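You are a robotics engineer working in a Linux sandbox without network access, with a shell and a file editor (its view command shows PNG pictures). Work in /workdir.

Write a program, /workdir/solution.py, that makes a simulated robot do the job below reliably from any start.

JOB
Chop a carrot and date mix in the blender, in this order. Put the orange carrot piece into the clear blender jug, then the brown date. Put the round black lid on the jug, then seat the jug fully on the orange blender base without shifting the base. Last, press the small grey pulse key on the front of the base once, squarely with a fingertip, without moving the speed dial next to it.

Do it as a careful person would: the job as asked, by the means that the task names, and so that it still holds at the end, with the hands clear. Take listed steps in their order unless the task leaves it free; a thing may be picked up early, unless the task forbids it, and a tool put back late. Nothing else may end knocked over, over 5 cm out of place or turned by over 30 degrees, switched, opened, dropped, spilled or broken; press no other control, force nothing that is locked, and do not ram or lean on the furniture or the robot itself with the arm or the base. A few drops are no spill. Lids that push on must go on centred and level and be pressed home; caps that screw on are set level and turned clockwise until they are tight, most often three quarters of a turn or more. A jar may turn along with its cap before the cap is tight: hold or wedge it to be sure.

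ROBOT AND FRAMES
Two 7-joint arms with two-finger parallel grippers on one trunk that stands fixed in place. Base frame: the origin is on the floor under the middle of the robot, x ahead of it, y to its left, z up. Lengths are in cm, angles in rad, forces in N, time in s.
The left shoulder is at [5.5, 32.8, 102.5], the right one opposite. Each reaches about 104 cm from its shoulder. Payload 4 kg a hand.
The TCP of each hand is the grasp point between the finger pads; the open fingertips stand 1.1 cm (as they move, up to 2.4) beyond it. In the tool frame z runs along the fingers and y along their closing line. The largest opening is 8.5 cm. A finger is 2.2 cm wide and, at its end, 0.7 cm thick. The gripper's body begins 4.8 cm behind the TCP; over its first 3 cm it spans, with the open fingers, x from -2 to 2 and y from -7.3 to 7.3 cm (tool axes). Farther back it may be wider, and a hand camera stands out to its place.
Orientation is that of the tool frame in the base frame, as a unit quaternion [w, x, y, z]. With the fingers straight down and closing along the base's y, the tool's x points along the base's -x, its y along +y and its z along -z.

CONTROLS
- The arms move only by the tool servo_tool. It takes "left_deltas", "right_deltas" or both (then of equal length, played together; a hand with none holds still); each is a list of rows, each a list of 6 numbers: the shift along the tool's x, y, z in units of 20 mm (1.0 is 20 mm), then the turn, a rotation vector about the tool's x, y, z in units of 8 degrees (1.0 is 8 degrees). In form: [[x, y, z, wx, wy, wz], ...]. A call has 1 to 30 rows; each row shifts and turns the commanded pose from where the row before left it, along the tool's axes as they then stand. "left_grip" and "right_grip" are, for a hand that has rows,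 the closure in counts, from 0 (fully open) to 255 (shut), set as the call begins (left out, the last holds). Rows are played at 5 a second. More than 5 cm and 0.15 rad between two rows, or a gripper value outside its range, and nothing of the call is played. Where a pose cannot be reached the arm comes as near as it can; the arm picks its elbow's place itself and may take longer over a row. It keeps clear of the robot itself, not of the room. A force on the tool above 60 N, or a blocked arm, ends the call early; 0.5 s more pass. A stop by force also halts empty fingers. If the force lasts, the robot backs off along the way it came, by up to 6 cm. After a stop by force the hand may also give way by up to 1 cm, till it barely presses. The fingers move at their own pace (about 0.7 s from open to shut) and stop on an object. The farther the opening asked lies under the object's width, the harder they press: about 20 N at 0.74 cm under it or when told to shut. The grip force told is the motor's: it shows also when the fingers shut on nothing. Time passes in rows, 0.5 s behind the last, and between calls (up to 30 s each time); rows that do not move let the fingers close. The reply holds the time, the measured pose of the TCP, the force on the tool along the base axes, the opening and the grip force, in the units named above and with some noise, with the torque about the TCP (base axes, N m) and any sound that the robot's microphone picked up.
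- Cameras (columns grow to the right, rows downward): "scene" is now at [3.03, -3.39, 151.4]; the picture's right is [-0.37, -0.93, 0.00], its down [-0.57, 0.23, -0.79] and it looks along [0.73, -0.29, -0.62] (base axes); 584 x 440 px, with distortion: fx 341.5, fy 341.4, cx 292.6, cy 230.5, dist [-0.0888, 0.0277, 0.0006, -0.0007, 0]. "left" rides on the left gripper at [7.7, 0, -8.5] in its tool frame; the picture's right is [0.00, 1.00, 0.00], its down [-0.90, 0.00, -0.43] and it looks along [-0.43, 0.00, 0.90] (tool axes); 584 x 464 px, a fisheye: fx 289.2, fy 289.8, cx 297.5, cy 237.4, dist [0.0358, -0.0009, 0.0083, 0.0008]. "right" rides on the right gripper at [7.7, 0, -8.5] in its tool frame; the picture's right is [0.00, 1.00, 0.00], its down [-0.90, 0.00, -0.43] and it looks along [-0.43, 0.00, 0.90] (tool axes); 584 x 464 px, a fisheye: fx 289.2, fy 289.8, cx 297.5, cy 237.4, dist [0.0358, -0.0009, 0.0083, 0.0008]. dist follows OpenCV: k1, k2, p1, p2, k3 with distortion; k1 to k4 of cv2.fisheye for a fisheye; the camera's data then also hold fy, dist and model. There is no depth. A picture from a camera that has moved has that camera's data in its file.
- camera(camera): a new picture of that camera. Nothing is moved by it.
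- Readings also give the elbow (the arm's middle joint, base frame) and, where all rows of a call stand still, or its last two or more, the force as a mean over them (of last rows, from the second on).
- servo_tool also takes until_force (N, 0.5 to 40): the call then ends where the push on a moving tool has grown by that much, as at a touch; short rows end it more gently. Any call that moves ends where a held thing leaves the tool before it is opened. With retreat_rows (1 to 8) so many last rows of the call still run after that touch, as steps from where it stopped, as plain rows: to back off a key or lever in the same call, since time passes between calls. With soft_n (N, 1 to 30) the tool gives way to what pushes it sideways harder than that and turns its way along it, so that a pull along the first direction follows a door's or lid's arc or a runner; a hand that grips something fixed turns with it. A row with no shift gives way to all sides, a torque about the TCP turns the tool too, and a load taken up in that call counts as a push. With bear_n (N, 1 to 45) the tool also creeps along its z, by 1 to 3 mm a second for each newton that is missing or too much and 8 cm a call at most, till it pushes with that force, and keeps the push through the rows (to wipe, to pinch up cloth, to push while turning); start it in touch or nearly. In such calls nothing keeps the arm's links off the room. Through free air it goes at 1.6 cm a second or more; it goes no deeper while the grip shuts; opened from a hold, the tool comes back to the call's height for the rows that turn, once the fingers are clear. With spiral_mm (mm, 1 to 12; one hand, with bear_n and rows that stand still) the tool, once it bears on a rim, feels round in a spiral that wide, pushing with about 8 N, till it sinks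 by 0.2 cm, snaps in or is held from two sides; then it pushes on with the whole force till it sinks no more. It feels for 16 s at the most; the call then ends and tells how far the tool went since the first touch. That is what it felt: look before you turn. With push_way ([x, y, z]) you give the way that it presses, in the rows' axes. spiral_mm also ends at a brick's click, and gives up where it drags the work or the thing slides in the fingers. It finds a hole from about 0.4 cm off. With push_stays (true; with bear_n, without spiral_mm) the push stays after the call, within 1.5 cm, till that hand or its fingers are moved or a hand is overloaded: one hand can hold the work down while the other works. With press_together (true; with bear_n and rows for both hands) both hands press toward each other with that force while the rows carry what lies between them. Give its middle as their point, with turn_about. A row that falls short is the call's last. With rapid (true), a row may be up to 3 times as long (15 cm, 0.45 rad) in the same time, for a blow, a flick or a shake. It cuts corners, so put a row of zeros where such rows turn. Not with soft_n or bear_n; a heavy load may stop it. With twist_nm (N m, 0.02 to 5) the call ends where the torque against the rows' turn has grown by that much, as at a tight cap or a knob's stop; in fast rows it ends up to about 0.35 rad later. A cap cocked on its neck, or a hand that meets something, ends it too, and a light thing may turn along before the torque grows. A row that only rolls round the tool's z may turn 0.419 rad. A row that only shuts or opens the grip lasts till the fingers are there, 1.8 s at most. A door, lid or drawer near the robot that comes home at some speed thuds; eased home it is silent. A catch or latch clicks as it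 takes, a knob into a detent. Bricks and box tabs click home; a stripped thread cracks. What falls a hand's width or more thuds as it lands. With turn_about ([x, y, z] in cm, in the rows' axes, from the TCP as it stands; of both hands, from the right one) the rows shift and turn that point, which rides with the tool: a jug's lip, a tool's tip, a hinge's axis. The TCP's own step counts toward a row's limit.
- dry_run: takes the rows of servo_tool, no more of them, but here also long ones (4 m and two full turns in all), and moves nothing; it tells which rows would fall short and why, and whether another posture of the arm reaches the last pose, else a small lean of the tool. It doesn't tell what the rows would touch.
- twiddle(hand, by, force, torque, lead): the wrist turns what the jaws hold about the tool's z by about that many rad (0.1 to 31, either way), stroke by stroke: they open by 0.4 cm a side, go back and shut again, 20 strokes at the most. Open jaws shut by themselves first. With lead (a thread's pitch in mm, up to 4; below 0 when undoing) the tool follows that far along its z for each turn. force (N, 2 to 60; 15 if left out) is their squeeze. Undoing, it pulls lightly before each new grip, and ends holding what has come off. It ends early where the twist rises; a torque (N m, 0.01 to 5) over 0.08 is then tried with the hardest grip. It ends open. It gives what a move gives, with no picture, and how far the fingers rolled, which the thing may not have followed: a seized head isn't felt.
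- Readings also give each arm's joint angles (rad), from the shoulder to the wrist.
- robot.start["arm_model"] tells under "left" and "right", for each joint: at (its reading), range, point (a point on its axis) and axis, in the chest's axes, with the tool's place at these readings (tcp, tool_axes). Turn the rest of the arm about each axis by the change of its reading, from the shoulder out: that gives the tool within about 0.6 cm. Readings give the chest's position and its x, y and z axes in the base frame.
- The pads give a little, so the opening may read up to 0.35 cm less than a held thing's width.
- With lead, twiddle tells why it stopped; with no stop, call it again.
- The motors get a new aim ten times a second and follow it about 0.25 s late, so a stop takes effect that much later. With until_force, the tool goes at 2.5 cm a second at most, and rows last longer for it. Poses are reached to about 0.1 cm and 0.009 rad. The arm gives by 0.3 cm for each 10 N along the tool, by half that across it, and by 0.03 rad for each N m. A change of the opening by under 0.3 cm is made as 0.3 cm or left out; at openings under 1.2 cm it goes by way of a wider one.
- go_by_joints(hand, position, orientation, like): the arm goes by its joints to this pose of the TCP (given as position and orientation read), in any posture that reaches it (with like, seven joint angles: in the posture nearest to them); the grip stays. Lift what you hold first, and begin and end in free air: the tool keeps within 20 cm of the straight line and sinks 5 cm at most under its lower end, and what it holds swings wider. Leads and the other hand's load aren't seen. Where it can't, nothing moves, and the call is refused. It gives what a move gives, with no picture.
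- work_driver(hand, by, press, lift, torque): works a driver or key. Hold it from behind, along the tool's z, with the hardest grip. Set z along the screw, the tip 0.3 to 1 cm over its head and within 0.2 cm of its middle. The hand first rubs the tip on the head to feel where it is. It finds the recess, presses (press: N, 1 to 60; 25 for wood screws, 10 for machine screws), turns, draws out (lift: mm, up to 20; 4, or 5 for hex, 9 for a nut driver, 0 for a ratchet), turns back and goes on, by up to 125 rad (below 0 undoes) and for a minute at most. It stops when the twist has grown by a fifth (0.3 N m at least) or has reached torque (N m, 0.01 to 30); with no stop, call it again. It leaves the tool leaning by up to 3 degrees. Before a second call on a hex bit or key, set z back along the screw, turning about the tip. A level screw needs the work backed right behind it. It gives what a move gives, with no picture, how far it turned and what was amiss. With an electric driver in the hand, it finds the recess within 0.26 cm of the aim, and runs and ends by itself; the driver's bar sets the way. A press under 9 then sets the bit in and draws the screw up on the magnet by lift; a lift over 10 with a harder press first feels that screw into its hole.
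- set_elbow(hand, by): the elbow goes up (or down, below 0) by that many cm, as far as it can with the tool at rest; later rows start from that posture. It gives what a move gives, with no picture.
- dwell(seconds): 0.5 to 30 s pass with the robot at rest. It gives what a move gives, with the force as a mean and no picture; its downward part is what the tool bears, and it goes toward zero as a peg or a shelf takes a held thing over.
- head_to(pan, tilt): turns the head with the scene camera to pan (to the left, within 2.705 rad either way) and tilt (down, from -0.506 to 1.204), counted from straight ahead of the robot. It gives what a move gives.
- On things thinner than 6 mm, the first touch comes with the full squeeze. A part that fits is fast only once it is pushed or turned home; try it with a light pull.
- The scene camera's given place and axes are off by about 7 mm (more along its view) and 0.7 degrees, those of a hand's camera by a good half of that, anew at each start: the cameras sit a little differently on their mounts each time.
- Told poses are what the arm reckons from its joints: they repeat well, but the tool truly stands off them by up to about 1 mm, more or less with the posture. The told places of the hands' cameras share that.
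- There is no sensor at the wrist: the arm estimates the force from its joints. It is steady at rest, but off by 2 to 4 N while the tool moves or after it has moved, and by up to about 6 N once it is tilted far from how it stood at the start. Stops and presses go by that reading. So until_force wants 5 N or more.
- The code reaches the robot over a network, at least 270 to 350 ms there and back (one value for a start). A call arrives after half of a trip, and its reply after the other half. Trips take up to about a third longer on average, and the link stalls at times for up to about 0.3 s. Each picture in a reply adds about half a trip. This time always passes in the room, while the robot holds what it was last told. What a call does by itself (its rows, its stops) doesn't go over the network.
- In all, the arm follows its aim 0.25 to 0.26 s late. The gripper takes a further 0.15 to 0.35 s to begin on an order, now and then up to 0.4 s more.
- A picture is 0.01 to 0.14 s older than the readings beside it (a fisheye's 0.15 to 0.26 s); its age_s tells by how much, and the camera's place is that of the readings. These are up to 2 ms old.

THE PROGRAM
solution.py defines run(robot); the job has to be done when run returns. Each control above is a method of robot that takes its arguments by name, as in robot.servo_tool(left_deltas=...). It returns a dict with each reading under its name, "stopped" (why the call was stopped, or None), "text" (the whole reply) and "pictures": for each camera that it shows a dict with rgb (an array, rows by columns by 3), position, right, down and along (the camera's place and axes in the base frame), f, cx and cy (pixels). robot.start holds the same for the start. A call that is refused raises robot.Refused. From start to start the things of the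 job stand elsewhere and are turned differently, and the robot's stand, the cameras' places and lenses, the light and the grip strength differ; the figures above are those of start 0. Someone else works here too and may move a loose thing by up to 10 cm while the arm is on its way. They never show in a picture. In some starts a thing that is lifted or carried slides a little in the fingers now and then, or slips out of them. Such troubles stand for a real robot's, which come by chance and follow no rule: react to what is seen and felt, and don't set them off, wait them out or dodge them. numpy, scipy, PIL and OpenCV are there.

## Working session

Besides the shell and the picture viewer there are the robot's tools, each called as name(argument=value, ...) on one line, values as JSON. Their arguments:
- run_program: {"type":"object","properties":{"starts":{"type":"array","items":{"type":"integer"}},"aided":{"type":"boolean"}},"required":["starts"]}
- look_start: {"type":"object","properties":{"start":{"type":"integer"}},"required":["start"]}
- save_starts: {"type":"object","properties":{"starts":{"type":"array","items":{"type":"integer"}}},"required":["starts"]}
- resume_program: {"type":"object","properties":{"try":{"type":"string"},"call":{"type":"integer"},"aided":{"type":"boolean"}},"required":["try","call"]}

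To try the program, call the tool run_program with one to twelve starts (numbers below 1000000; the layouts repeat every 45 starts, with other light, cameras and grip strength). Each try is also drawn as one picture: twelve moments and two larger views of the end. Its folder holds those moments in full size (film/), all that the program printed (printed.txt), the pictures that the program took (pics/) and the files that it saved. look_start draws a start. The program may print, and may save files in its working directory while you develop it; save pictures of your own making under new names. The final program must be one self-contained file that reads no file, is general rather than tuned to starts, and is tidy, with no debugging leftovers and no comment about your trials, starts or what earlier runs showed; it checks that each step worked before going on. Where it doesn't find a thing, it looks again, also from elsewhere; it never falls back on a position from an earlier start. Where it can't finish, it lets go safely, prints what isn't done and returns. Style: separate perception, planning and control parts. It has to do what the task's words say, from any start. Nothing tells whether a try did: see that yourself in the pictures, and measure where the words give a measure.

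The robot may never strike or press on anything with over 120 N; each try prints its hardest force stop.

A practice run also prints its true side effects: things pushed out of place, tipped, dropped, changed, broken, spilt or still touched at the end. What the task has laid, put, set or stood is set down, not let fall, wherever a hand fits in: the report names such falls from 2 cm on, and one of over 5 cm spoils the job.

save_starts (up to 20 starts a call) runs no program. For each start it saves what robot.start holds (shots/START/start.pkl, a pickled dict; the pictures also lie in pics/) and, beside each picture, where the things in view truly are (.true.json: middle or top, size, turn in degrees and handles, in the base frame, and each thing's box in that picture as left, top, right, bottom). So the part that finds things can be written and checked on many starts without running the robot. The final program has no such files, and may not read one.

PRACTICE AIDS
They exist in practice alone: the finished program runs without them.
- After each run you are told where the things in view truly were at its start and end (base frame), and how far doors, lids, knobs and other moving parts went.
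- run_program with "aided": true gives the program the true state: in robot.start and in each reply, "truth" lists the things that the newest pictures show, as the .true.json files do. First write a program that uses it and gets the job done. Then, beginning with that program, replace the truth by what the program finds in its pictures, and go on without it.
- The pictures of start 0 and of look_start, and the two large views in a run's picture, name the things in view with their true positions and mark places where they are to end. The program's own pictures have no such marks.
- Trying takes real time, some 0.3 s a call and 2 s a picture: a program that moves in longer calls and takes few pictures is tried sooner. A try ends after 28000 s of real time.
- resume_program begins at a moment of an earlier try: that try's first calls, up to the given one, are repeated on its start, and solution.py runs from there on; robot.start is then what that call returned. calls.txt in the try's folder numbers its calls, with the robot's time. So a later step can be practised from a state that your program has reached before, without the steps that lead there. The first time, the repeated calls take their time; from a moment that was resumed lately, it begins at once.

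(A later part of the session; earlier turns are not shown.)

```bash
cd /workdir && cat src/a_head.py src/b1_view.py
```

```text
"""Carrot and date into the blender jug, lid on, jug onto the base, one pulse.

Lengths are in cm, angles in rad, forces in N, all in the robot's base frame unless said otherwise.
The parts are: geometry, perception, planning, control, and the steps of the job.
"""
from contextlib import suppress
from copy import copy
from dataclasses import dataclass, field, replace
from functools import partial
from itertools import islice, product

import cv2
import numpy as np
from scipy import ndimage
from scipy.spatial.transform import Rotation

# ======================================================================================
# Geometry
# ======================================================================================

UP = np.array([0.0, 0.0, 1.0])
DEG = np.pi / 180
RANDOM = np.random.default_rng(0)


class Trouble(Exception):
    """A step has not worked."""


class OutOfReach(Trouble):
    """No free way was found."""


class Missed(Trouble):
    """A thing has not come to its place, but may stay in the hand for another go."""


class Slipped(Trouble):
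    """The fingers have lost what they held."""


def unit(v):
    return v / np.maximum(norm(v), 1e-12)[..., None]


def norm(v):
    return np.sqrt(np.einsum("...i,...i", v, v))


def wrap(angle):
    return (angle + np.pi) % (2 * np.pi) - np.pi


def heading(yaw):
    return np.stack([np.cos(yaw), np.sin(yaw), np.zeros_like(yaw, float)], -1)


def bearing(v):
    return np.arctan2(v[..., 1], v[..., 0])


def turn(rotvec):
    return Rotation.from_rotvec(rotvec).as_matrix()


def turn_vector(matrix):
    return Rotation.from_matrix(matrix).as_rotvec()


@dataclass(eq=False)
class Pose:
    """A frame: its origin p and its axes, the columns of R."""
    p: np.ndarray
    R: np.ndarray = field(default_factory=lambda: np.eye(3))

    @staticmethod
    def upright(p, yaw=0.0):
        return Pose(np.array(p, float), turn(UP * yaw))

    def __matmul__(self, other):
        return Pose(self.at(other.p), self.R @ other.R)

    def at(self, local):
        return np.asarray(local, float) @ self.R.T + self.p

    def local(self, points):
        return (np.asarray(points, float) - self.p) @ self.R

    def inverse(self):
        return Pose(-self.p @ self.R, self.R.T)

    def shifted(self, by):
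        return Pose(self.p + by, self.R)

    def back(self, distance):
        return self.shifted(-distance * self.R[:, 2])

    def turned(self, rotvec, about):
        matrix = turn(rotvec)
        return Pose(about + matrix @ (self.p - about), matrix @ self.R)

    def angle_to(self, other):
        return norm(turn_vector(self.R.T @ other.R))

    def gap_to(self, other, lever):
        """The distance to another pose, with the turn between them counted at a lever's length."""
        return norm(other.p - self.p) + lever * self.angle_to(other)

    def steps_to(self, other, step, turn_step):
        """Evenly spaced poses on the straight way to another pose, that one included."""
        spin = turn_vector(self.R.T @ other.R)
        count = int(np.ceil(max(norm(other.p - self.p) / step, norm(spin) / turn_step, 1e-6)))
        return [Pose(self.p + (other.p - self.p) * t, self.R @ turn(spin * t))
                for t in np.arange(1, count + 1) / count]

    @property
    def yaw(self):
        return bearing(self.R[:, 0])

    @property
    def tilt(self):
        return np.arccos(np.clip(self.R[2, 2], -1, 1))


def tool_pose(p, yaw, pitch, roll=0.0):
    """Fingers pointing to the heading yaw, pitch below level; at roll 0 the camera is on top."""
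    z = np.cos(pitch) * heading(yaw) - np.sin(pitch) * UP
    x = np.sin(pitch) * heading(yaw) + np.cos(pitch) * UP
    return Pose(np.array(p, float), np.column_stack([x, np.cross(z, x), z]) @ turn(UP * roll))


@dataclass(eq=False)
class Column:
    """An upright round solid, hollow if it has a bore. The margin is the distance to keep from it."""
    foot: np.ndarray
    radius: float
    height: float
    margin: float = 4.0
    bore: float = -np.inf

    def distance(self, points):
        local = points - self.foot
        radius = np.hypot(local[..., 0], local[..., 1])
        out = np.maximum(radius - self.radius, self.bore - radius)
        over = np.abs(local[..., 2] - self.height / 2) - self.height / 2
        return np.hypot(np.maximum(out, 0), np.maximum(over, 0)) + np.minimum(np.maximum(out, over), 0)


@dataclass(eq=False)
class Box:
    """A solid between two corners in a frame."""
    frame: Pose
    low: tuple
    high: tuple
    margin: float = 4.0

    def distance(self, points):
        local = self.frame.local(points)
        out = np.maximum(self.low - local, local - self.high)
        return norm(np.maximum(out, 0)) + np.minimum(out.max(-1), 0)


class Drop(Box):
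    """Room in which a load would fall to the floor if it slipped; only the load is to keep out of it."""


@dataclass(eq=False)
class Rod:
    """A solid around the line between two points."""
    a: np.ndarray
    b: np.ndarray
    radius: float
    margin: float = 4.0

    def distance(self, points):
        along = self.b - self.a
        t = np.clip(((points - self.a) * along).sum(-1) / (along * along).sum(-1), 0, 1)
        return norm(points - self.a - t[..., None] * along) - self.radius


@dataclass(eq=False)
class Group:
    """Several solids taken as one."""
    solids: list
    margin: float = 4.0

    def distance(self, points):
        return np.min([solid.distance(points) for solid in self.solids], 0)


# ======================================================================================
# The robot's build
# ======================================================================================

SIDES = ("left", "right")
FULL_OPENING = 8.5
BODY = [Column(np.zeros(3), 9.0, 140.0, 2.0), Column(UP * 140, 12.0, 25.0, 1.0),
        Box(Pose(np.zeros(3)), (-15, -45, 0), (20, 45, 77))]
# Each link's balls lie between two joints, at some share of the way, and have a radius.
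LINK_BALLS = ([(1, 3, t, 5.8) for t in (0.25, 0.4, 0.55, 0.7)] + [(1, 3, 0.85, 6.5), (1, 3, 1.0, 7.5), (3, 5, 0.2, 6.5)]
              + [(3, 5, t, 5.5) for t in (0.4, 0.6, 0.8)] + [(3, 5, 1.0, 6.5)])


def fingertip(opening):
    """How far the fingertips stand beyond the TCP."""
    return 2.45 - 1.35 * (max(opening, 0) / FULL_OPENING) ** 2.3


def hand_balls(opening):
    """Balls (x, y, z, radius in the tool frame) that cover the fingers, gripper, camera and wrist."""
    half, tip = opening / 2, fingertip(opening)
    side = [(0, half + 0.4, tip - 1.1, 1.1), (0, half + 0.6, tip - 2.8, 1.3), (0, half + 1.5, tip - 5.4, 1.9),
            (0, 3.7 + 0.45 * half, -6.0, 2.0), (0, 4.4 + 0.2 * half, -8.0, 2.1), (0, 1.8, -7.0, 2.3),
            (8.2, 0.9, -10.0, 2.1), (-4.0, 0.9, -10.2, 2.3), (6.2, 2.8, -15.8, 2.5)]
    middle = [(0, 0, z, 4.3) for z in (-12.5, -16.0, -19.5, -23.0, -27.0)] + [(6.2, 0, -15.8, 2.5)]
    return np.array(side + [(x, -y, z, r) for x, y, z, r in side] + middle)


class Chain:
    """Kinematics of one arm, for many postures at once."""

    def __init__(self, start, side):
        model = start["arm_model"][side]
        chest = Pose(np.array(start["chest position"]), np.array(start["chest axes"]).T)
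        self.at = np.array(model["at"])
        self.low, self.high = np.array(model["range"]).T
        self.points = chest.at(model["point"])
        self.axes = unit(np.array(model["axis"]) @ chest.R.T)
        self.tool = chest @ Pose(np.array(model["tcp"]), turn(turn_vector(np.array(model["tool_axes"]).T)))
        self.skew = np.array([np.cross(np.eye(3), axis) for axis in self.axes])
        self.shoulder = self.points[1]
        self.wrist = self.tool.local(self.points[5])
        self.upper, self.lower = norm(np.diff(self.points[1::2], axis=0))

    def forward(self, q):
        """TCP, tool axes, joint places and joint axes of each posture."""
        change = (np.atleast_2d(q) - self.at)[:, :, None, None]
        turns = np.eye(3) + np.sin(change) * self.skew + (1 - np.cos(change)) * (self.skew @ self.skew)
        R, shift = np.tile(np.eye(3), (len(change), 1, 1)), 0.0
        points, axes = [], []
        for j in range(7):
            points.append(R @ self.points[j] + shift)
            axes.append(R @ self.axes[j])
            R = R @ turns[:, j]
            shift = points[j] - R @ self.points[j]
        return R @ self.tool.p + shift, R @ self.tool.R, np.stack(points, 1), np.stack(axes, 1)

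    def pose(self, q):
        tcp, R, _, _ = self.forward(q)
        return Pose(tcp[0], R[0])

    def reach(self, q, p, R, rounds):
        """Bring postures to tool poses by the least joint motion, as the robot's servo does."""
        for _ in range(rounds):
            tcp, tool, points, axes = self.forward(q)
            twist = 0.5 * np.cross(tool, R, axis=-2).sum(-1)
            cosine = 0.5 * ((tool * R).sum((-1, -2)) - 1)
            error = np.hstack([(p - tcp) / 30, unit(twist) * np.arctan2(norm(twist), cosine)[:, None]])
            Jt = np.concatenate([np.cross(axes, tcp[:, None] - points) / 30, axes], 2)
            step = (Jt @ np.linalg.solve(Jt.transpose(0, 2, 1) @ Jt + 0.002 * np.eye(6), error[..., None]))[..., 0]
            step /= np.maximum(1, 2 * np.abs(step).max(1, keepdims=True))
            q = np.clip(q + step, self.low + 0.03, self.high - 0.03)
        return q, norm(error) < 0.006

    def spans(self, poses):
        """Whether the wrist lies neither too near nor too far from the shoulder at all these tool poses."""
        span = norm(np.array([pose.at(self.wrist) for pose in poses]) - self.shoulder)
        cosine = (span ** 2 - self.upper ** 2 - self.lower ** 2) / (2 * self.upper * self.lower)
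        return np.cos(self.high[3] - 0.03) < cosine.min() and cosine.max() < np.cos(0.25)

    def slack(self, q):
        """How far each posture is from a joint's end or from a straight elbow."""
        return np.minimum(np.minimum(q - self.low, self.high - q).min(-1), q[..., 3] - 0.2)

    def droop(self, q):
        """How far each posture's elbow is swung away from its highest place."""
        joints = self.forward(q)[2]
        line = unit(joints[:, 5] - self.shoulder)
        sides = unit(np.cross(line, joints[:, 3] - self.shoulder)), unit(np.cross(line, UP))
        return np.arccos(np.clip((sides[0] * sides[1]).sum(-1), -1, 1))

    def balls(self, q, hand):
        """Centres and radii of balls that cover the links, and of the hand's balls, in each posture."""
        tcp, R, joints, _ = self.forward(q)
        links = np.stack([joints[:, a] + t * (joints[:, b] - joints[:, a]) for a, b, t, _ in LINK_BALLS], 1)
        centres = np.concatenate([links, hand[:, :3] @ R.transpose(0, 2, 1) + tcp[:, None]], 1)
        return centres, np.r_[[ball[3] for ball in LINK_BALLS], hand[:, 3]]


# ======================================================================================
# Perception: pictures and the matching of outlines
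# ======================================================================================

GREY, ORANGE = 0, 1


def sample(image, pixels):
    """Values of an image at fractional pixels."""
    flat = pixels.reshape(-1, 2).astype(np.float32)
    grid = np.resize(flat, (len(flat) // 1000 + 1, 1000, 2))
    values = cv2.remap(image, grid, None, cv2.INTER_LINEAR)
    return values.reshape((-1,) + image.shape[2:])[:len(flat)].reshape(pixels.shape[:-1] + image.shape[2:])


def told_camera(picture):
    axes = np.column_stack([picture["right"], picture["down"], picture["along"]])
    return Pose(np.array(picture["position"], float), turn(turn_vector(axes)))


class View:
    """A picture with its lens and its camera's place; parts hidden by the given balls are left out."""

    def __init__(self, picture, camera, white=np.ones(3), blockers=()):
        self.camera = camera
        self.eye = camera.p
        self.focal = np.array([picture["f"], picture.get("fy", picture["f"])])
        self.middle = np.array([picture["cx"], picture["cy"]])
        self.dist = np.array(picture.get("dist", np.zeros(5)), float)
        self.fisheye = picture.get("model") == "fisheye"
        self.rgb = (picture["rgb"] / white).astype(np.float32)
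        red, green, blue = cv2.split(self.rgb)
        self.channels = np.dstack([(red + green + blue) / 3, (red - blue) / 2])
        self.blockers = list(blockers)
        self.free = self.free_pixels()

    def without(self, blockers):
        view = copy(self)
        view.blockers = self.blockers + list(blockers)
        view.free = view.free_pixels()
        return view

    def project(self, points):
        local = self.camera.local(points)
        x, y, z = local[..., 0], local[..., 1], local[..., 2]
        radius, k = np.hypot(x, y) + 1e-9, self.dist
        if self.fisheye:
            t = np.arctan2(radius, z)
            s = t * t
            flat = local[..., :2] * (t * (1 + s * (k[0] + s * (k[1] + s * (k[2] + s * k[3])))) / radius)[..., None]
        else:
            z = np.maximum(z, 0.5 * radius)
            x, y, s = x / z, y / z, (radius / z) ** 2
            scale = 1 + s * (k[0] + s * (k[1] + s * k[4]))
            flat = np.stack([x * scale + 2 * k[2] * x * y + k[3] * (s + 2 * x * x),
                             y * scale + 2 * k[3] * x * y + k[2] * (s + 2 * y * y)], -1)
        return flat * self.focal + self.middle

    def rays(self, pixels):
        pixels = np.asarray(pixels, float)
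        bent = ((pixels - self.middle) / self.focal).reshape(-1, 1, 2)
        undistort = cv2.fisheye.undistortPoints if self.fisheye else cv2.undistortPoints
        flat = undistort(bent, np.eye(3), self.dist).reshape(pixels.shape)
        return unit(np.concatenate([flat, np.ones(pixels.shape[:-1] + (1,))], -1)) @ self.camera.R.T

    def on_level(self, pixels, height):
        rays = self.rays(pixels)
        return self.eye + rays * (height - self.eye[2]) / np.minimum(rays[..., 2:], -0.02)

    def free_pixels(self):
        rows, columns = self.rgb.shape[:2]
        rays = self.rays(np.dstack(np.meshgrid(np.arange(1.5, columns, 4), np.arange(1.5, rows, 4))))
        free = rays @ self.camera.R[:, 2] > np.cos(62 * DEG)
        for *place, radius in self.blockers:
            centre = place - self.eye
            if norm(centre) > radius + 2:
                free &= rays @ centre < np.sqrt(centre @ centre - radius ** 2)
        free[[0, -1]] = free[:, [0, -1]] = False
        return cv2.resize(free.astype(np.float32), (columns, rows))

    def sees(self, points):
        return sample(self.free, self.project(points)) > 0.5


@dataclass(eq=False)
class Edges:
    """Points on a thing's edges, with the edges' directions and their lighter sides (zero if not known)."""
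    points: np.ndarray
    along: np.ndarray
    lighter: np.ndarray
    shown: np.ndarray = True
    channel: np.ndarray = GREY

    def __post_init__(self):
        shape = np.broadcast_shapes(self.points.shape[:-1], np.shape(self.shown))
        self.points, self.along, self.lighter = (np.broadcast_to(v, shape + (3,))
                                                 for v in (self.points, self.along, self.lighter))
        self.shown, self.channel = np.broadcast_to(self.shown, shape), np.broadcast_to(self.channel, shape)

    def __add__(self, other):
        axis = self.points.ndim - 2
        return Edges(*(np.concatenate(pair, axis) for pair in zip(vars(self).values(), vars(other).values())))

    def pictured(self, view, pose):
        """Pixels, normals toward the lighter side, and which of the points can be seen."""
        pixels = view.project(pose.at(self.points))
        normals = unit(view.project(pose.at(self.points + 0.02 * self.along)) - pixels)[..., ::-1] * [1, -1]
        side = ((view.project(pose.at(self.points + 0.02 * self.lighter)) - pixels) * normals).sum(-1, keepdims=True)
        return pixels, np.where(side < 0, -normals, normals), self.shown & (sample(view.free, pixels) > 0.5)


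@dataclass(eq=False)
class Match:
    """A fitted pose, the share of the outline's visible points that lie on edges, and their number.

    It is not whole if the thing's turn was not seen, and not sure if something else might look as much like it."""
    pose: Pose
    support: float
    seen: int
    whole: bool = True
    sure: bool = True


def outline_scores(views, outline, poses, blur):
    """How well the pictures' edges run along an outline, for poses that each hold a list of places."""
    total, count = 0.0, 0.0
    for view in views:
        smooth = cv2.GaussianBlur(view.channels, (0, 0), blur)
        slopes = np.stack([cv2.Sobel(smooth, -1, 1, 0), cv2.Sobel(smooth, -1, 0, 1)], -1) / 8
        slopes = slopes / np.hypot(norm(slopes), 2.0 / blur)[..., None]
        slopes = slopes.reshape(slopes.shape[:2] + (4,)).astype(np.float32)
        sums, counts = [], []
        for pose in poses:
            pose = Pose(pose.p.reshape(-1, 1, 3), pose.R)
            edges = outline(pose.local(view.eye))
            pixels, normals, seen = edges.pictured(view, pose)
            both = sample(slopes, pixels)
            slope = np.where(edges.channel[..., None] == GREY, both[..., :2], both[..., 2:])
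            across = (slope * normals).sum(-1)
            askew = np.abs(slope[..., 0] * normals[..., 1] - slope[..., 1] * normals[..., 0])
            agree = np.maximum(np.where(edges.lighter.any(-1), across, np.abs(across)) - askew, 0)
            sums.append((agree * seen).sum(-1))
            counts.append(0.7 * seen.sum(-1) + 0.3 * edges.shown.sum(-1))
        total, count = total + np.array(sums), count + np.array(counts)
    return total / np.maximum(count, 1)


def nearest_edges(view, edges, pose, reach):
    """For each point of an outline, the sharpest edge within reach pixels across it."""
    pixels, normals, seen = edges.pictured(view, pose)
    steps = np.arange(-reach - 2, reach + 2.1, 0.5)
    line = pixels[:, None] + steps[:, None] * normals[:, None]
    sideways = (normals[:, ::-1] * [1, -1])[:, None]
    both = np.mean([sample(view.channels, line + k * sideways) for k in (-2, -1, 0, 1, 2)], 0)
    profile = np.where(edges.channel[:, None] == GREY, both[..., 0], both[..., 1])
    slope = 2 * ndimage.gaussian_filter1d(profile, 1.4, order=1, mode="nearest")
    slope = np.where(edges.lighter.any(-1)[:, None], slope, np.abs(slope))
    before, here, after, steps = slope[:, 3:-5], slope[:, 4:-4], slope[:, 5:-3], steps[4:-4]
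    peaks = np.where((here >= before) & (here > after) & (here > 0.8), here, 0)
    best = np.arange(len(peaks)), np.argmax(np.sqrt(peaks) / (1 + (steps / reach) ** 2), 1)
    bend = np.maximum(2 * here[best] - before[best] - after[best], 1e-6)
    offset = steps[best[1]] + 0.25 * np.clip((after[best] - before[best]) / bend, -1, 1)
    return pixels + offset[:, None] * normals, normals, np.minimum(peaks[best] / 3, 1) * seen, seen


def fit_outline(views, outline, guess, spread, reaches=(6, 4, 3, 2, 2)):
    """Move a pose till its outline lies on the pictures' edges; spread is the doubt in its shifts and turns."""
    spread = np.array(spread, float)
    loose = spread > 0

    def moved(x):
        change = np.zeros(6)
        change[loose] = x * spread[loose]
        return guess @ Pose(change[:3], turn(change[3:]))

    def misses(pose):
        return np.concatenate([((view.project(pose.at(edges.points)) - pixels) * normals).sum(-1)
                               for view, edges, (pixels, normals, _, _) in zip(views, outlines, found)])

    x = np.zeros(loose.sum())
    for reach in reaches:
        outlines = [outline(moved(x).local(view.eye)) for view in views]
        found = [nearest_edges(view, edges, moved(x), reach) for view, edges in zip(views, outlines)]
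        weights, seen = (np.concatenate([hits[k] for hits in found]) for k in (2, 3))
        miss = misses(moved(x))
        slopes = np.column_stack([(misses(moved(x + 0.01 * axis)) - miss) / 0.01 for axis in np.eye(len(x))])
        step = np.zeros(len(x))
        for scale in np.geomspace(reach / 2, max(reach / 6, 0.4), 8):
            trust = weights / (1 + ((miss + slopes @ step) / scale) ** 2) ** 2 / max(scale, 0.7) ** 2
            step = -np.linalg.solve(slopes.T * trust @ slopes + np.eye(len(x)), slopes.T * trust @ miss + x)
        x = x + step
    on_edge = (np.abs(misses(moved(x))) < 1.0) * weights
    return Match(moved(x), on_edge.sum() / max(seen.sum(), 1), seen.sum())


def straight_edges(lines, spacing, **more):
    """Edges along lines, each given by its two ends and its lighter side."""
    rows = [(start + t * (end - start), unit(end - start), lighter) for start, end, lighter in np.array(lines, float)
            for t in np.linspace(0, 1, int(norm(end - start) / spacing) + 2)]
    return Edges(*np.array(rows).transpose(1, 0, 2), **more)


def mirrored(lines):
    return np.concatenate([lines, np.multiply(lines, [1, -1, 1])])


def best_apart(scores, places, distance, count):
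    """The numbers of the best scores whose places lie at least that distance apart."""
    scores, chosen = scores.copy(), []
    while len(chosen) < count and scores.max() > 0:
        chosen.append(np.argmax(scores))
        scores[norm(places - places[chosen[-1]]) < distance] = 0
    return chosen
```

```bash
cd /workdir && cat src/b2_shapes.py src/b3_find.py
```

```text
# ======================================================================================
# Perception: the shapes of the things
# ======================================================================================

OPEN_GRIPPER = straight_edges(mirrored([
    [(-1.04, 4.26, 0.48), (-1.05, 4.26, -2.33), (0, -1, 0)], [(0.64, 4.26, 1.09), (-0.80, 4.26, 1.07), (0, -1, 1)],
    [(1.14, 4.45, 0.71), (1.14, 4.84, 0.75), (0, 0, 1)], [(1.26, 7.29, -4.76), (1.25, 7.02, -6.86), (0, 1, 0)],
    [(0.88, 3.15, -4.63), (0.87, 2.33, -5.59), (0, -1, 1)], [(1.75, 3.82, -5.73), (1.74, 2.88, -6.82), (0, 1, -1)],
    [(1.08, 0.76, -4.88), (1.08, 1.51, -4.87), (0, 0, 1)], [(1.09, 0.14, -5.05), (1.09, 0.63, -4.91), (0, 0, 1)],
    [(0.87, 1.76, -5.07), (0.87, 2.17, -5.34), (0, 1, 1)], [(0.76, 5.59, -0.13), (0.76, 5.59, -1.83), (0, 1, 0)]]), 0.2)

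# Each thing's frame has its origin in the middle of its underside. Round parts are given by radius and heights.
# The jug's x points to its handle; the base's x points from its front to its back.
LID_DISC = (7.93, 1.2, 2.45)
KNOB_RADIUS = 2.85
JUG_FOOT = (5.17, 0.0, 2.25)
JUG_FLOOR_RADIUS, JUG_SHADOW_RADIUS = 4.9, 6.5
JUG_WALL = ((4.97, 2.0), (7.47, 25.0))
JUG_HANDLE = ((7.6, 22.5), (9.2, 22.5), (10.3, 21.85), (10.6, 20.6), (10.6, 11.0), (9.8, 9.8), (6.8, 9.05))
HANDLE_RADIUS = 0.75
BASE_RING = (5.97, 6.34, 16.6, 18.1)
BASE_FOOT = (9.64, 9.73, 4.93)
# Each side of the control panel: where it meets the body (x, distance out) and its front edge (x, distance out).
PANEL_TOP = ((-8.45, 14.48), (-9.2, 14.55))
PANEL_BOTTOM = ((-9.4, -7.15), (-9.61, -7.2))
PANEL_SIDE = ((-9.19, 6.03), (-9.62, 5.85))
KEY_FACE = (-10.85, -4.0, 11.5)
KEY_RADIUS = 0.77
CARROT_HALF = np.array([2.75, 1.5, 1.45])
DATE_HALF = np.array([1.75, 0.8, 0.75])
PIECES = {"carrot": CARROT_HALF, "date": DATE_HALF}
LID_ON_JUG = Pose(UP * 23.8)
JUG_ON_BASE = Pose(UP * BASE_RING[2])

ROUND = heading(np.arange(48) * np.pi / 24)


def circle_edges(radius, height, lighter, **more):
    return Edges(ROUND * radius + UP * np.asarray(height)[..., None], np.cross(UP, ROUND), lighter, **more)


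def facing(eye, radius):
    """How far the eye stands outside each point of an upright round wall."""
    return (eye * ROUND).sum(-1) - radius


def lid_outline(eye):
    radius, low, high = LID_DISC
    return circle_edges(radius, np.where((facing(eye, radius) > 0) == (eye[..., 2] > low), low, high), ROUND)


def overhead(eye):
    return norm(eye[..., :2]) < 0.4 * eye[..., 2]


def foot_outline(eye):
    """The jug's foot is darker than the counter, but lighter than the shadow that rings it when seen from overhead."""
    radius, low, high = JUG_FOOT
    return (circle_edges(radius, np.where(facing(eye, radius) > 0, low, high), ROUND, shown=~overhead(eye))
            + circle_edges(radius, high, UP, shown=facing(eye, radius) > 0.3 * eye[..., 2])
            + circle_edges(JUG_FLOOR_RADIUS, high, -ROUND, shown=overhead(eye)))


def shadow_outline(eye):
    return circle_edges(JUG_SHADOW_RADIUS, JUG_FOOT[2], ROUND, shown=overhead(eye))


def wall_outline(eye):
    (low_radius, low), (high_radius, high) = JUG_WALL
    share = np.tile(np.linspace(0.05, 0.9, 12), 2)[:, None]
    radius_at_eye = low_radius + (high_radius - low_radius) * (eye[..., 2] - low) / (high - low)
    cosine = radius_at_eye / np.maximum(norm(eye[..., :2]), 1e-6)
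    out = heading(bearing(eye) + np.repeat([-1, 1], 12) * np.arccos(np.clip(cosine, -1, 1)))
    bottom, top = out * low_radius + UP * low, out * high_radius + UP * high
    return Edges(bottom + share * (top - bottom), unit(top - bottom), -out, cosine < 0.85)


def rim_outline(eye):
    radius, height = JUG_WALL[1]
    return circle_edges(radius, height, -ROUND, shown=facing(eye, radius) < 0)


def handle_outline(eye):
    corners = np.insert(JUG_HANDLE, 1, 0, axis=1)
    pieces = [(a + (k + 0.5) / count * (b - a), unit(b - a))
              for a, b, count in zip(corners, corners[1:], (2, 2, 2, 12, 2, 4)) for k in range(count)]
    middle, along = np.array(pieces * 2).transpose(1, 0, 2)
    to_eye = eye - middle
    to_eye = to_eye - along * (to_eye * along).sum(-1, keepdims=True)
    out = np.cross(along, unit(to_eye)) * np.repeat([-1, 1], len(pieces))[:, None]
    return Edges(middle + HANDLE_RADIUS * out, along, -out, norm(to_eye) > 0.3 * norm(eye - middle))


def base_outline(eye):
    inner, outer, floor, top = BASE_RING
    front, side, height = BASE_FOOT
    toward = (unit(eye * [1, 1, 0]) * ROUND).sum(-1)
    floor_shows = 2 * inner * np.abs(toward) * (eye[..., 2] - top) > 2.5 * norm(eye[..., :2])
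    edges = (circle_edges(outer, floor, ROUND, shown=(facing(eye, outer) > 3) & (eye[..., 2] > top))
             + circle_edges(inner, np.where(facing(eye, inner) > 0, top, floor), -ROUND, shown=floor_shows)
             + straight_edges([[(-front, -5.5, height), (-front, 5.5, height), UP]], 0.8, shown=eye[..., 0] < -14))
    for sign in (-1, 1):
        edges += straight_edges([[(-5.5, sign * side, height), (5.5, sign * side, height), UP]], 1.0,
                                shown=sign * eye[..., 1] > side + 5)
    left = np.array([0, 1.0, 0])
    for out, ends, rims in ((UP, (-4.8 * left, 4.8 * left), PANEL_TOP), (-UP, (-4.8 * left, 4.8 * left), PANEL_BOTTOM),
                            (left, (7.8 * UP, 13.2 * UP), PANEL_SIDE), (-left, (7.8 * UP, 13.2 * UP), PANEL_SIDE)):
        for (x, distance), side_shows in zip(rims, (True, False)):
            edges += straight_edges([[end + distance * out + [x, 0, 0] for end in ends] + [out]], 0.6,
                                    shown=((eye @ out > rims[0][1]) == side_shows) & (eye[..., 0] < -14))
    return Edges(edges.points, edges.along, edges.lighter, edges.shown, ORANGE)


def key_outline(eye):
    out = ROUND[::2, ::-1]
    return Edges(KEY_FACE + KEY_RADIUS * out, np.cross(out, [1, 0, 0]), -out, eye[..., 0] < KEY_FACE[0])


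def date_outline(eye):
    sight = unit(eye / DATE_HALF)
    across = unit(np.cross(sight, [1, 0, 0]))
    out = ROUND[::2, :1] * across + ROUND[::2, 1:2] * np.cross(sight, across)
    return Edges((out + UP) * DATE_HALF, np.cross(sight, out) * DATE_HALF, out / DATE_HALF)


def top_outline(eye):
    """The lid as it sits on the jug."""
    lid = lid_outline(LID_ON_JUG.local(eye))
    return Edges(LID_ON_JUG.at(lid.points), lid.along, lid.lighter)


def joined(*outlines):
    return lambda eye: sum((outline(eye) for outline in outlines[1:]), outlines[0](eye))


# ======================================================================================
# Perception: finding the things
# ======================================================================================

def find_mount_error(views, mount):
    """How a hand camera truly sits against its told place, from the open fingers in its pictures."""
    fingers = Edges(OPEN_GRIPPER.points - mount.p, OPEN_GRIPPER.along, OPEN_GRIPPER.lighter)
    steps = np.arange(-1, 1.01, 0.14)
    places = mount.p + np.stack(np.meshgrid(steps, steps, 1.5 * steps), -1).reshape(-1, 3)
    scores = outline_scores(views, lambda eye: fingers, [Pose(places)], 2.5)[0]
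    matches = [fit_outline(views, lambda eye: fingers, Pose(places[i]), [0.3] * 3 + [0.005] * 3, (7, 5, 3, 2, 2))
               for i in best_apart(scores, places, 0.35, 4)]
    best = max(matches, key=lambda match: match.support)
    return Match(mount.inverse() @ Pose(mount.p) @ best.pose.inverse() @ mount, best.support, best.seen)


def white_of(picture):
    """The colour in which a camera shows grey things."""
    pixels = picture["rgb"][::3, ::3].reshape(-1, 3).astype(float)
    pixels = pixels[pixels.mean(1) >= min(30, np.median(pixels.mean(1)))] + 1
    return np.median(pixels / pixels.mean(1, keepdims=True), 0)


def is_orange(rgb):
    red, green, blue = np.moveaxis(rgb, -1, 0)
    return (red > 1.75 * blue) & (red > 1.28 * green) & (green > 1.18 * blue) & (red > 45)


@dataclass(eq=False)
class Patch:
    """A level square to search, kept to the inside of a box if one is given, and how far things may lean on it."""
    centre: np.ndarray
    radius: float
    bounds: object = None
    lean: float = 0.0

    def grid(self, step):
        steps = np.arange(-self.radius, self.radius + step / 2, step)
        return self.centre + np.dstack([*np.meshgrid(steps, steps), np.zeros((len(steps), len(steps)))])

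    def holds(self, points):
        return np.ones(points.shape[:-1], bool) if self.bounds is None else self.bounds.distance(points) <= 0

    def places(self, step):
        points = self.grid(step).reshape(-1, 3)
        return points[self.holds(points)]


def likely_poses(view, outline, patch, yaws, count, step=0.8, height=0.0):
    """The upright poses on a patch at which the outline of a thing of that height matches a picture best."""
    places = patch.places(step)
    sights = unit(places[:, None] + np.outer([0, 0.5, 1], height * UP) - view.eye)
    places = places[(sights @ view.camera.R[:, 2]).max(1) > np.cos(60 * DEG)]
    if not len(places):
        return []
    blur = np.clip(0.45 * step * view.focal[0] / np.median(norm(places + height / 2 * UP - view.eye)), 1.2, 5)
    scores = outline_scores([view], outline, [Pose.upright(places, yaw) for yaw in yaws], blur)
    return [Pose.upright(places[i], yaws[np.argmax(scores[:, i])]) for i in best_apart(scores.max(0), places, 2.0, count)]


def best_match(matches, support, seen):
    return max((match for match in matches if match.support >= support and match.seen >= seen),
               key=lambda match: match.support, default=None)


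def find_base(view, level, last=None):
    """The blender's base: where it last stood, or else among the large orange areas of a picture."""
    if last is not None and (match := best_match([refit_base(view, last)], 0.55, 70)):
        return match
    orange = (is_orange(cv2.GaussianBlur(view.rgb, (0, 0), 1.0)) & (view.free > 0.5)).astype(np.uint8)
    _, _, stats, middles = cv2.connectedComponentsWithStats(cv2.morphologyEx(orange, cv2.MORPH_CLOSE, np.ones((15, 15))))
    matches = []
    for i in 1 + np.argsort(-stats[1:, 4])[:2]:
        spot = view.on_level(middles[i], level + 11)
        if stats[i, 4] * (norm(spot - view.eye) / view.focal[0]) ** 2 < 35:
            continue
        away = bearing(spot - view.eye)
        patch = Patch(spot + 4 * heading(away) - 11 * UP, 11)
        for guess in likely_poses(view, base_outline, patch, away + np.arange(-70, 71, 14) * DEG, 3, 1.0, 18):
            matches.append(refit_base(view, guess))
    return best_match(matches, 0.5, 70)


def refit_base(view, guess):
    return fit_outline([view], joined(base_outline, key_outline), guess, (1.5, 1.5, 0.5, 0, 0, 0.15), (8, 5, 3, 2, 2))


def find_jug(view, patch, lidded, last=None):
    """The standing jug; where its handle is not seen it keeps its last turn."""
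    body = joined(foot_outline, wall_outline, top_outline if lidded else rim_outline)
    yaws = [last.yaw if last else 0.0]
    guesses = [guess for rough in likely_poses(view, joined(body, shadow_outline), patch, yaws, 3, height=25)
               for guess in likely_poses(view, body, Patch(rough.p, 2.25), yaws, 1, 0.25, 25)] + ([last] if last else [])
    matches = [fit_outline([view], body, guess, (1, 1, 0.3, patch.lean, patch.lean, 0), (8, 5, 3, 2, 2))
               for guess in guesses]
    match = best_match(matches, 0.4, 50)
    if match is None:
        return None
    turns = [match.pose @ Pose.upright(np.zeros(3), angle) for angle in np.arange(0, 360, 3) * DEG]
    blur = np.clip(0.25 * view.focal[0] / norm(match.pose.p + 16 * UP - view.eye), 1.2, 5)
    guess = turns[np.argmax(outline_scores([view], handle_outline, turns, blur))]
    handle = best_match([fit_outline([view], handle_outline, guess, (0.2, 0.2, 0.2, 0, 0, 0.06))], 0.65, 24)
    if handle is None:
        sure = overhead(view.eye - match.pose.p) or (match.support > 0.62 and match.seen > 75)
        return replace(match, whole=False, sure=sure)
    return fit_outline([view], joined(body, handle_outline), handle.pose, (0.5, 0.5, 0.2, patch.lean, patch.lean, 0.06))


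def find_hooked_jug(view, guess):
    """The jug as it hangs on the fingers, where it may have swung about its handle."""
    outline = joined(wall_outline, top_outline, handle_outline, foot_outline)
    handle = guess.at([JUG_HANDLE[3][0], 0, 0])
    matches = [fit_outline([view], outline, guess.turned(UP * swing * DEG, handle), (1, 1, 0.5, 0.06, 0.06, 0.12),
                           (16, 10, 6, 4, 3, 3)) for swing in (0, -8, 8, -16, 16)]
    return best_match(matches, 0.4, 30)


def find_lid(view, patch):
    """The lid, lying with its knob up."""
    matches = [fit_outline([view], lid_outline, guess, (1, 1, 0.15 + 10 * patch.lean, patch.lean, patch.lean, 0),
                           (10, 6, 4, 3, 2, 2)) for guess in likely_poses(view, lid_outline, patch, [0.0], 3)]
    return best_match([match for match in matches if is_black_disc(view, match.pose)], 0.5, 20)


def find_held_lid(view, guess):
    """The lid in the fingers, where it may have slid or sagged."""
    matches = [fit_outline([view], lid_outline, guess.shifted(slide * guess.R[:, 0]), (0.6, 0.15, 0.3, 0.01, 0.06, 0),
                           (14, 8, 4, 3, 2)) for slide in (0, -1, 1)]
    return best_match(matches, 0.5, 14)


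def find_lid_on_jug(view, jug):
    """The jug by its own outline, and the pose of the lid on it."""
    own = joined(foot_outline, wall_outline, handle_outline)
    match = find_jug(view, Patch(jug.p, 4), True, jug)
    if match is None or not match.whole:
        return None
    jug = best_match([fit_outline([view], own, match.pose, (0.5, 0.5, 0.2, 0, 0, 0.06))], 0.5, 80)
    lid = find_lid(view, Patch(match.pose.at(LID_ON_JUG.p), 4, lean=0.06))
    return jug and lid and (jug.pose, lid.pose)


def find_jug_on_base(view, jug, base):
    jug, base = find_jug(view, Patch(jug.p, 4, lean=0.06), True, jug), find_base(view, base.p[2], base)
    return jug and base and jug.whole and (base.pose, jug.pose)


def is_black_disc(view, lid):
    shades = []
    for radii in ((2, 4, 5.5, 7), (9.5, 11)):
        points = lid.at(np.vstack([ROUND * radius + 2 * UP for radius in radii]))
        shades.append(sample(view.channels, view.project(points))[view.sees(points), GREY])
    return min(map(len, shades)) > 20 and np.percentile(shades[0], 80) < 0.72 * np.median(shades[1])


def top_view(view, patch, height, step):
    """A patch as seen from above at some height: its points, their colours and which of them are seen."""
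    points = patch.grid(step) + UP * height
    return points, sample(cv2.GaussianBlur(view.rgb, (0, 0), 0.8), view.project(points)), view.sees(points)


def find_carrot(view, patch, step=0.15):
    """The carrot piece: an orange spot of its size that is wholly in view."""
    points, colours, seen = top_view(view, patch, CARROT_HALF[2], step)
    labels, _ = ndimage.label(ndimage.binary_opening(is_orange(colours), iterations=3))
    matches = []
    for number, box in enumerate(ndimage.find_objects(labels), 1):
        inside = labels[box] == number
        middle = points[box][inside].mean(0)
        slant = (middle - view.eye)[:2] / (view.eye - middle)[2]
        share = inside.sum() * step ** 2 / (4 * CARROT_HALF[0] * CARROT_HALF[1] * np.hypot(1, norm(slant)))
        if patch.holds(middle) and seen[box][inside].mean() > 0.8:
            _, axes = np.linalg.eigh(np.cov(points[box][inside][:, :2].T) - np.outer(slant, slant) * CARROT_HALF[2] ** 2 / 3)
            pose = Pose.upright(middle - UP * CARROT_HALF[2], bearing(axes[:, 1]))
            matches.append(Match(pose, min(share, 1 / share), inside.sum()))
    return best_match(matches, 0.4, 1)


def find_date(view, patch, step=0.2):
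    """The date: a brown spot of its size that is much darker than all around it."""
    points, colours, seen = top_view(view, patch, DATE_HALF[2], step)
    red, green, blue = cv2.split(cv2.GaussianBlur(colours, (0, 0), 0.4 / step) + 1)
    shade = green + blue
    shifts = np.round(ROUND[::3, :2] * 2.6 / step).astype(int)
    around = np.sort([np.roll(shade, shift, (0, 1)) for shift in shifts], 0)[2:6].mean(0)
    darkness = (1 - shade / around) * np.clip((2 * red / shade - 1.08) / 0.12, 0, 1) * seen * patch.holds(points)
    darkness, points = darkness.ravel(), points.reshape(-1, 3) - UP * DATE_HALF[2]
    matches = []
    for i in best_apart(np.where(darkness > 0.25, darkness, 0), points, 3.0, 3):
        for guess in likely_poses(view, date_outline, Patch(points[i], 0.6), np.arange(0, 180, 15) * DEG, 1, step):
            match = fit_outline([view], date_outline, guess, (0.3, 0.3, 0, 0, 0, 0.3), (3, 2, 2))
            score = darkness[i] * (0.5 + 0.5 * match.support)
            matches.append(Match(match.pose, score, match.seen, sure=score > 0.4))
    return best_match(matches, 0.25, 18)


def find_piece(name, view, patch):
    return (find_carrot if name == "carrot" else find_date)(view, patch)


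def find_in_jug(name, view, jug):
    floor = jug.at(JUG_FOOT[2] * UP)
    return find_piece(name, view, Patch(floor, 9, Column(floor - UP, JUG_FLOOR_RADIUS, 10)))
```

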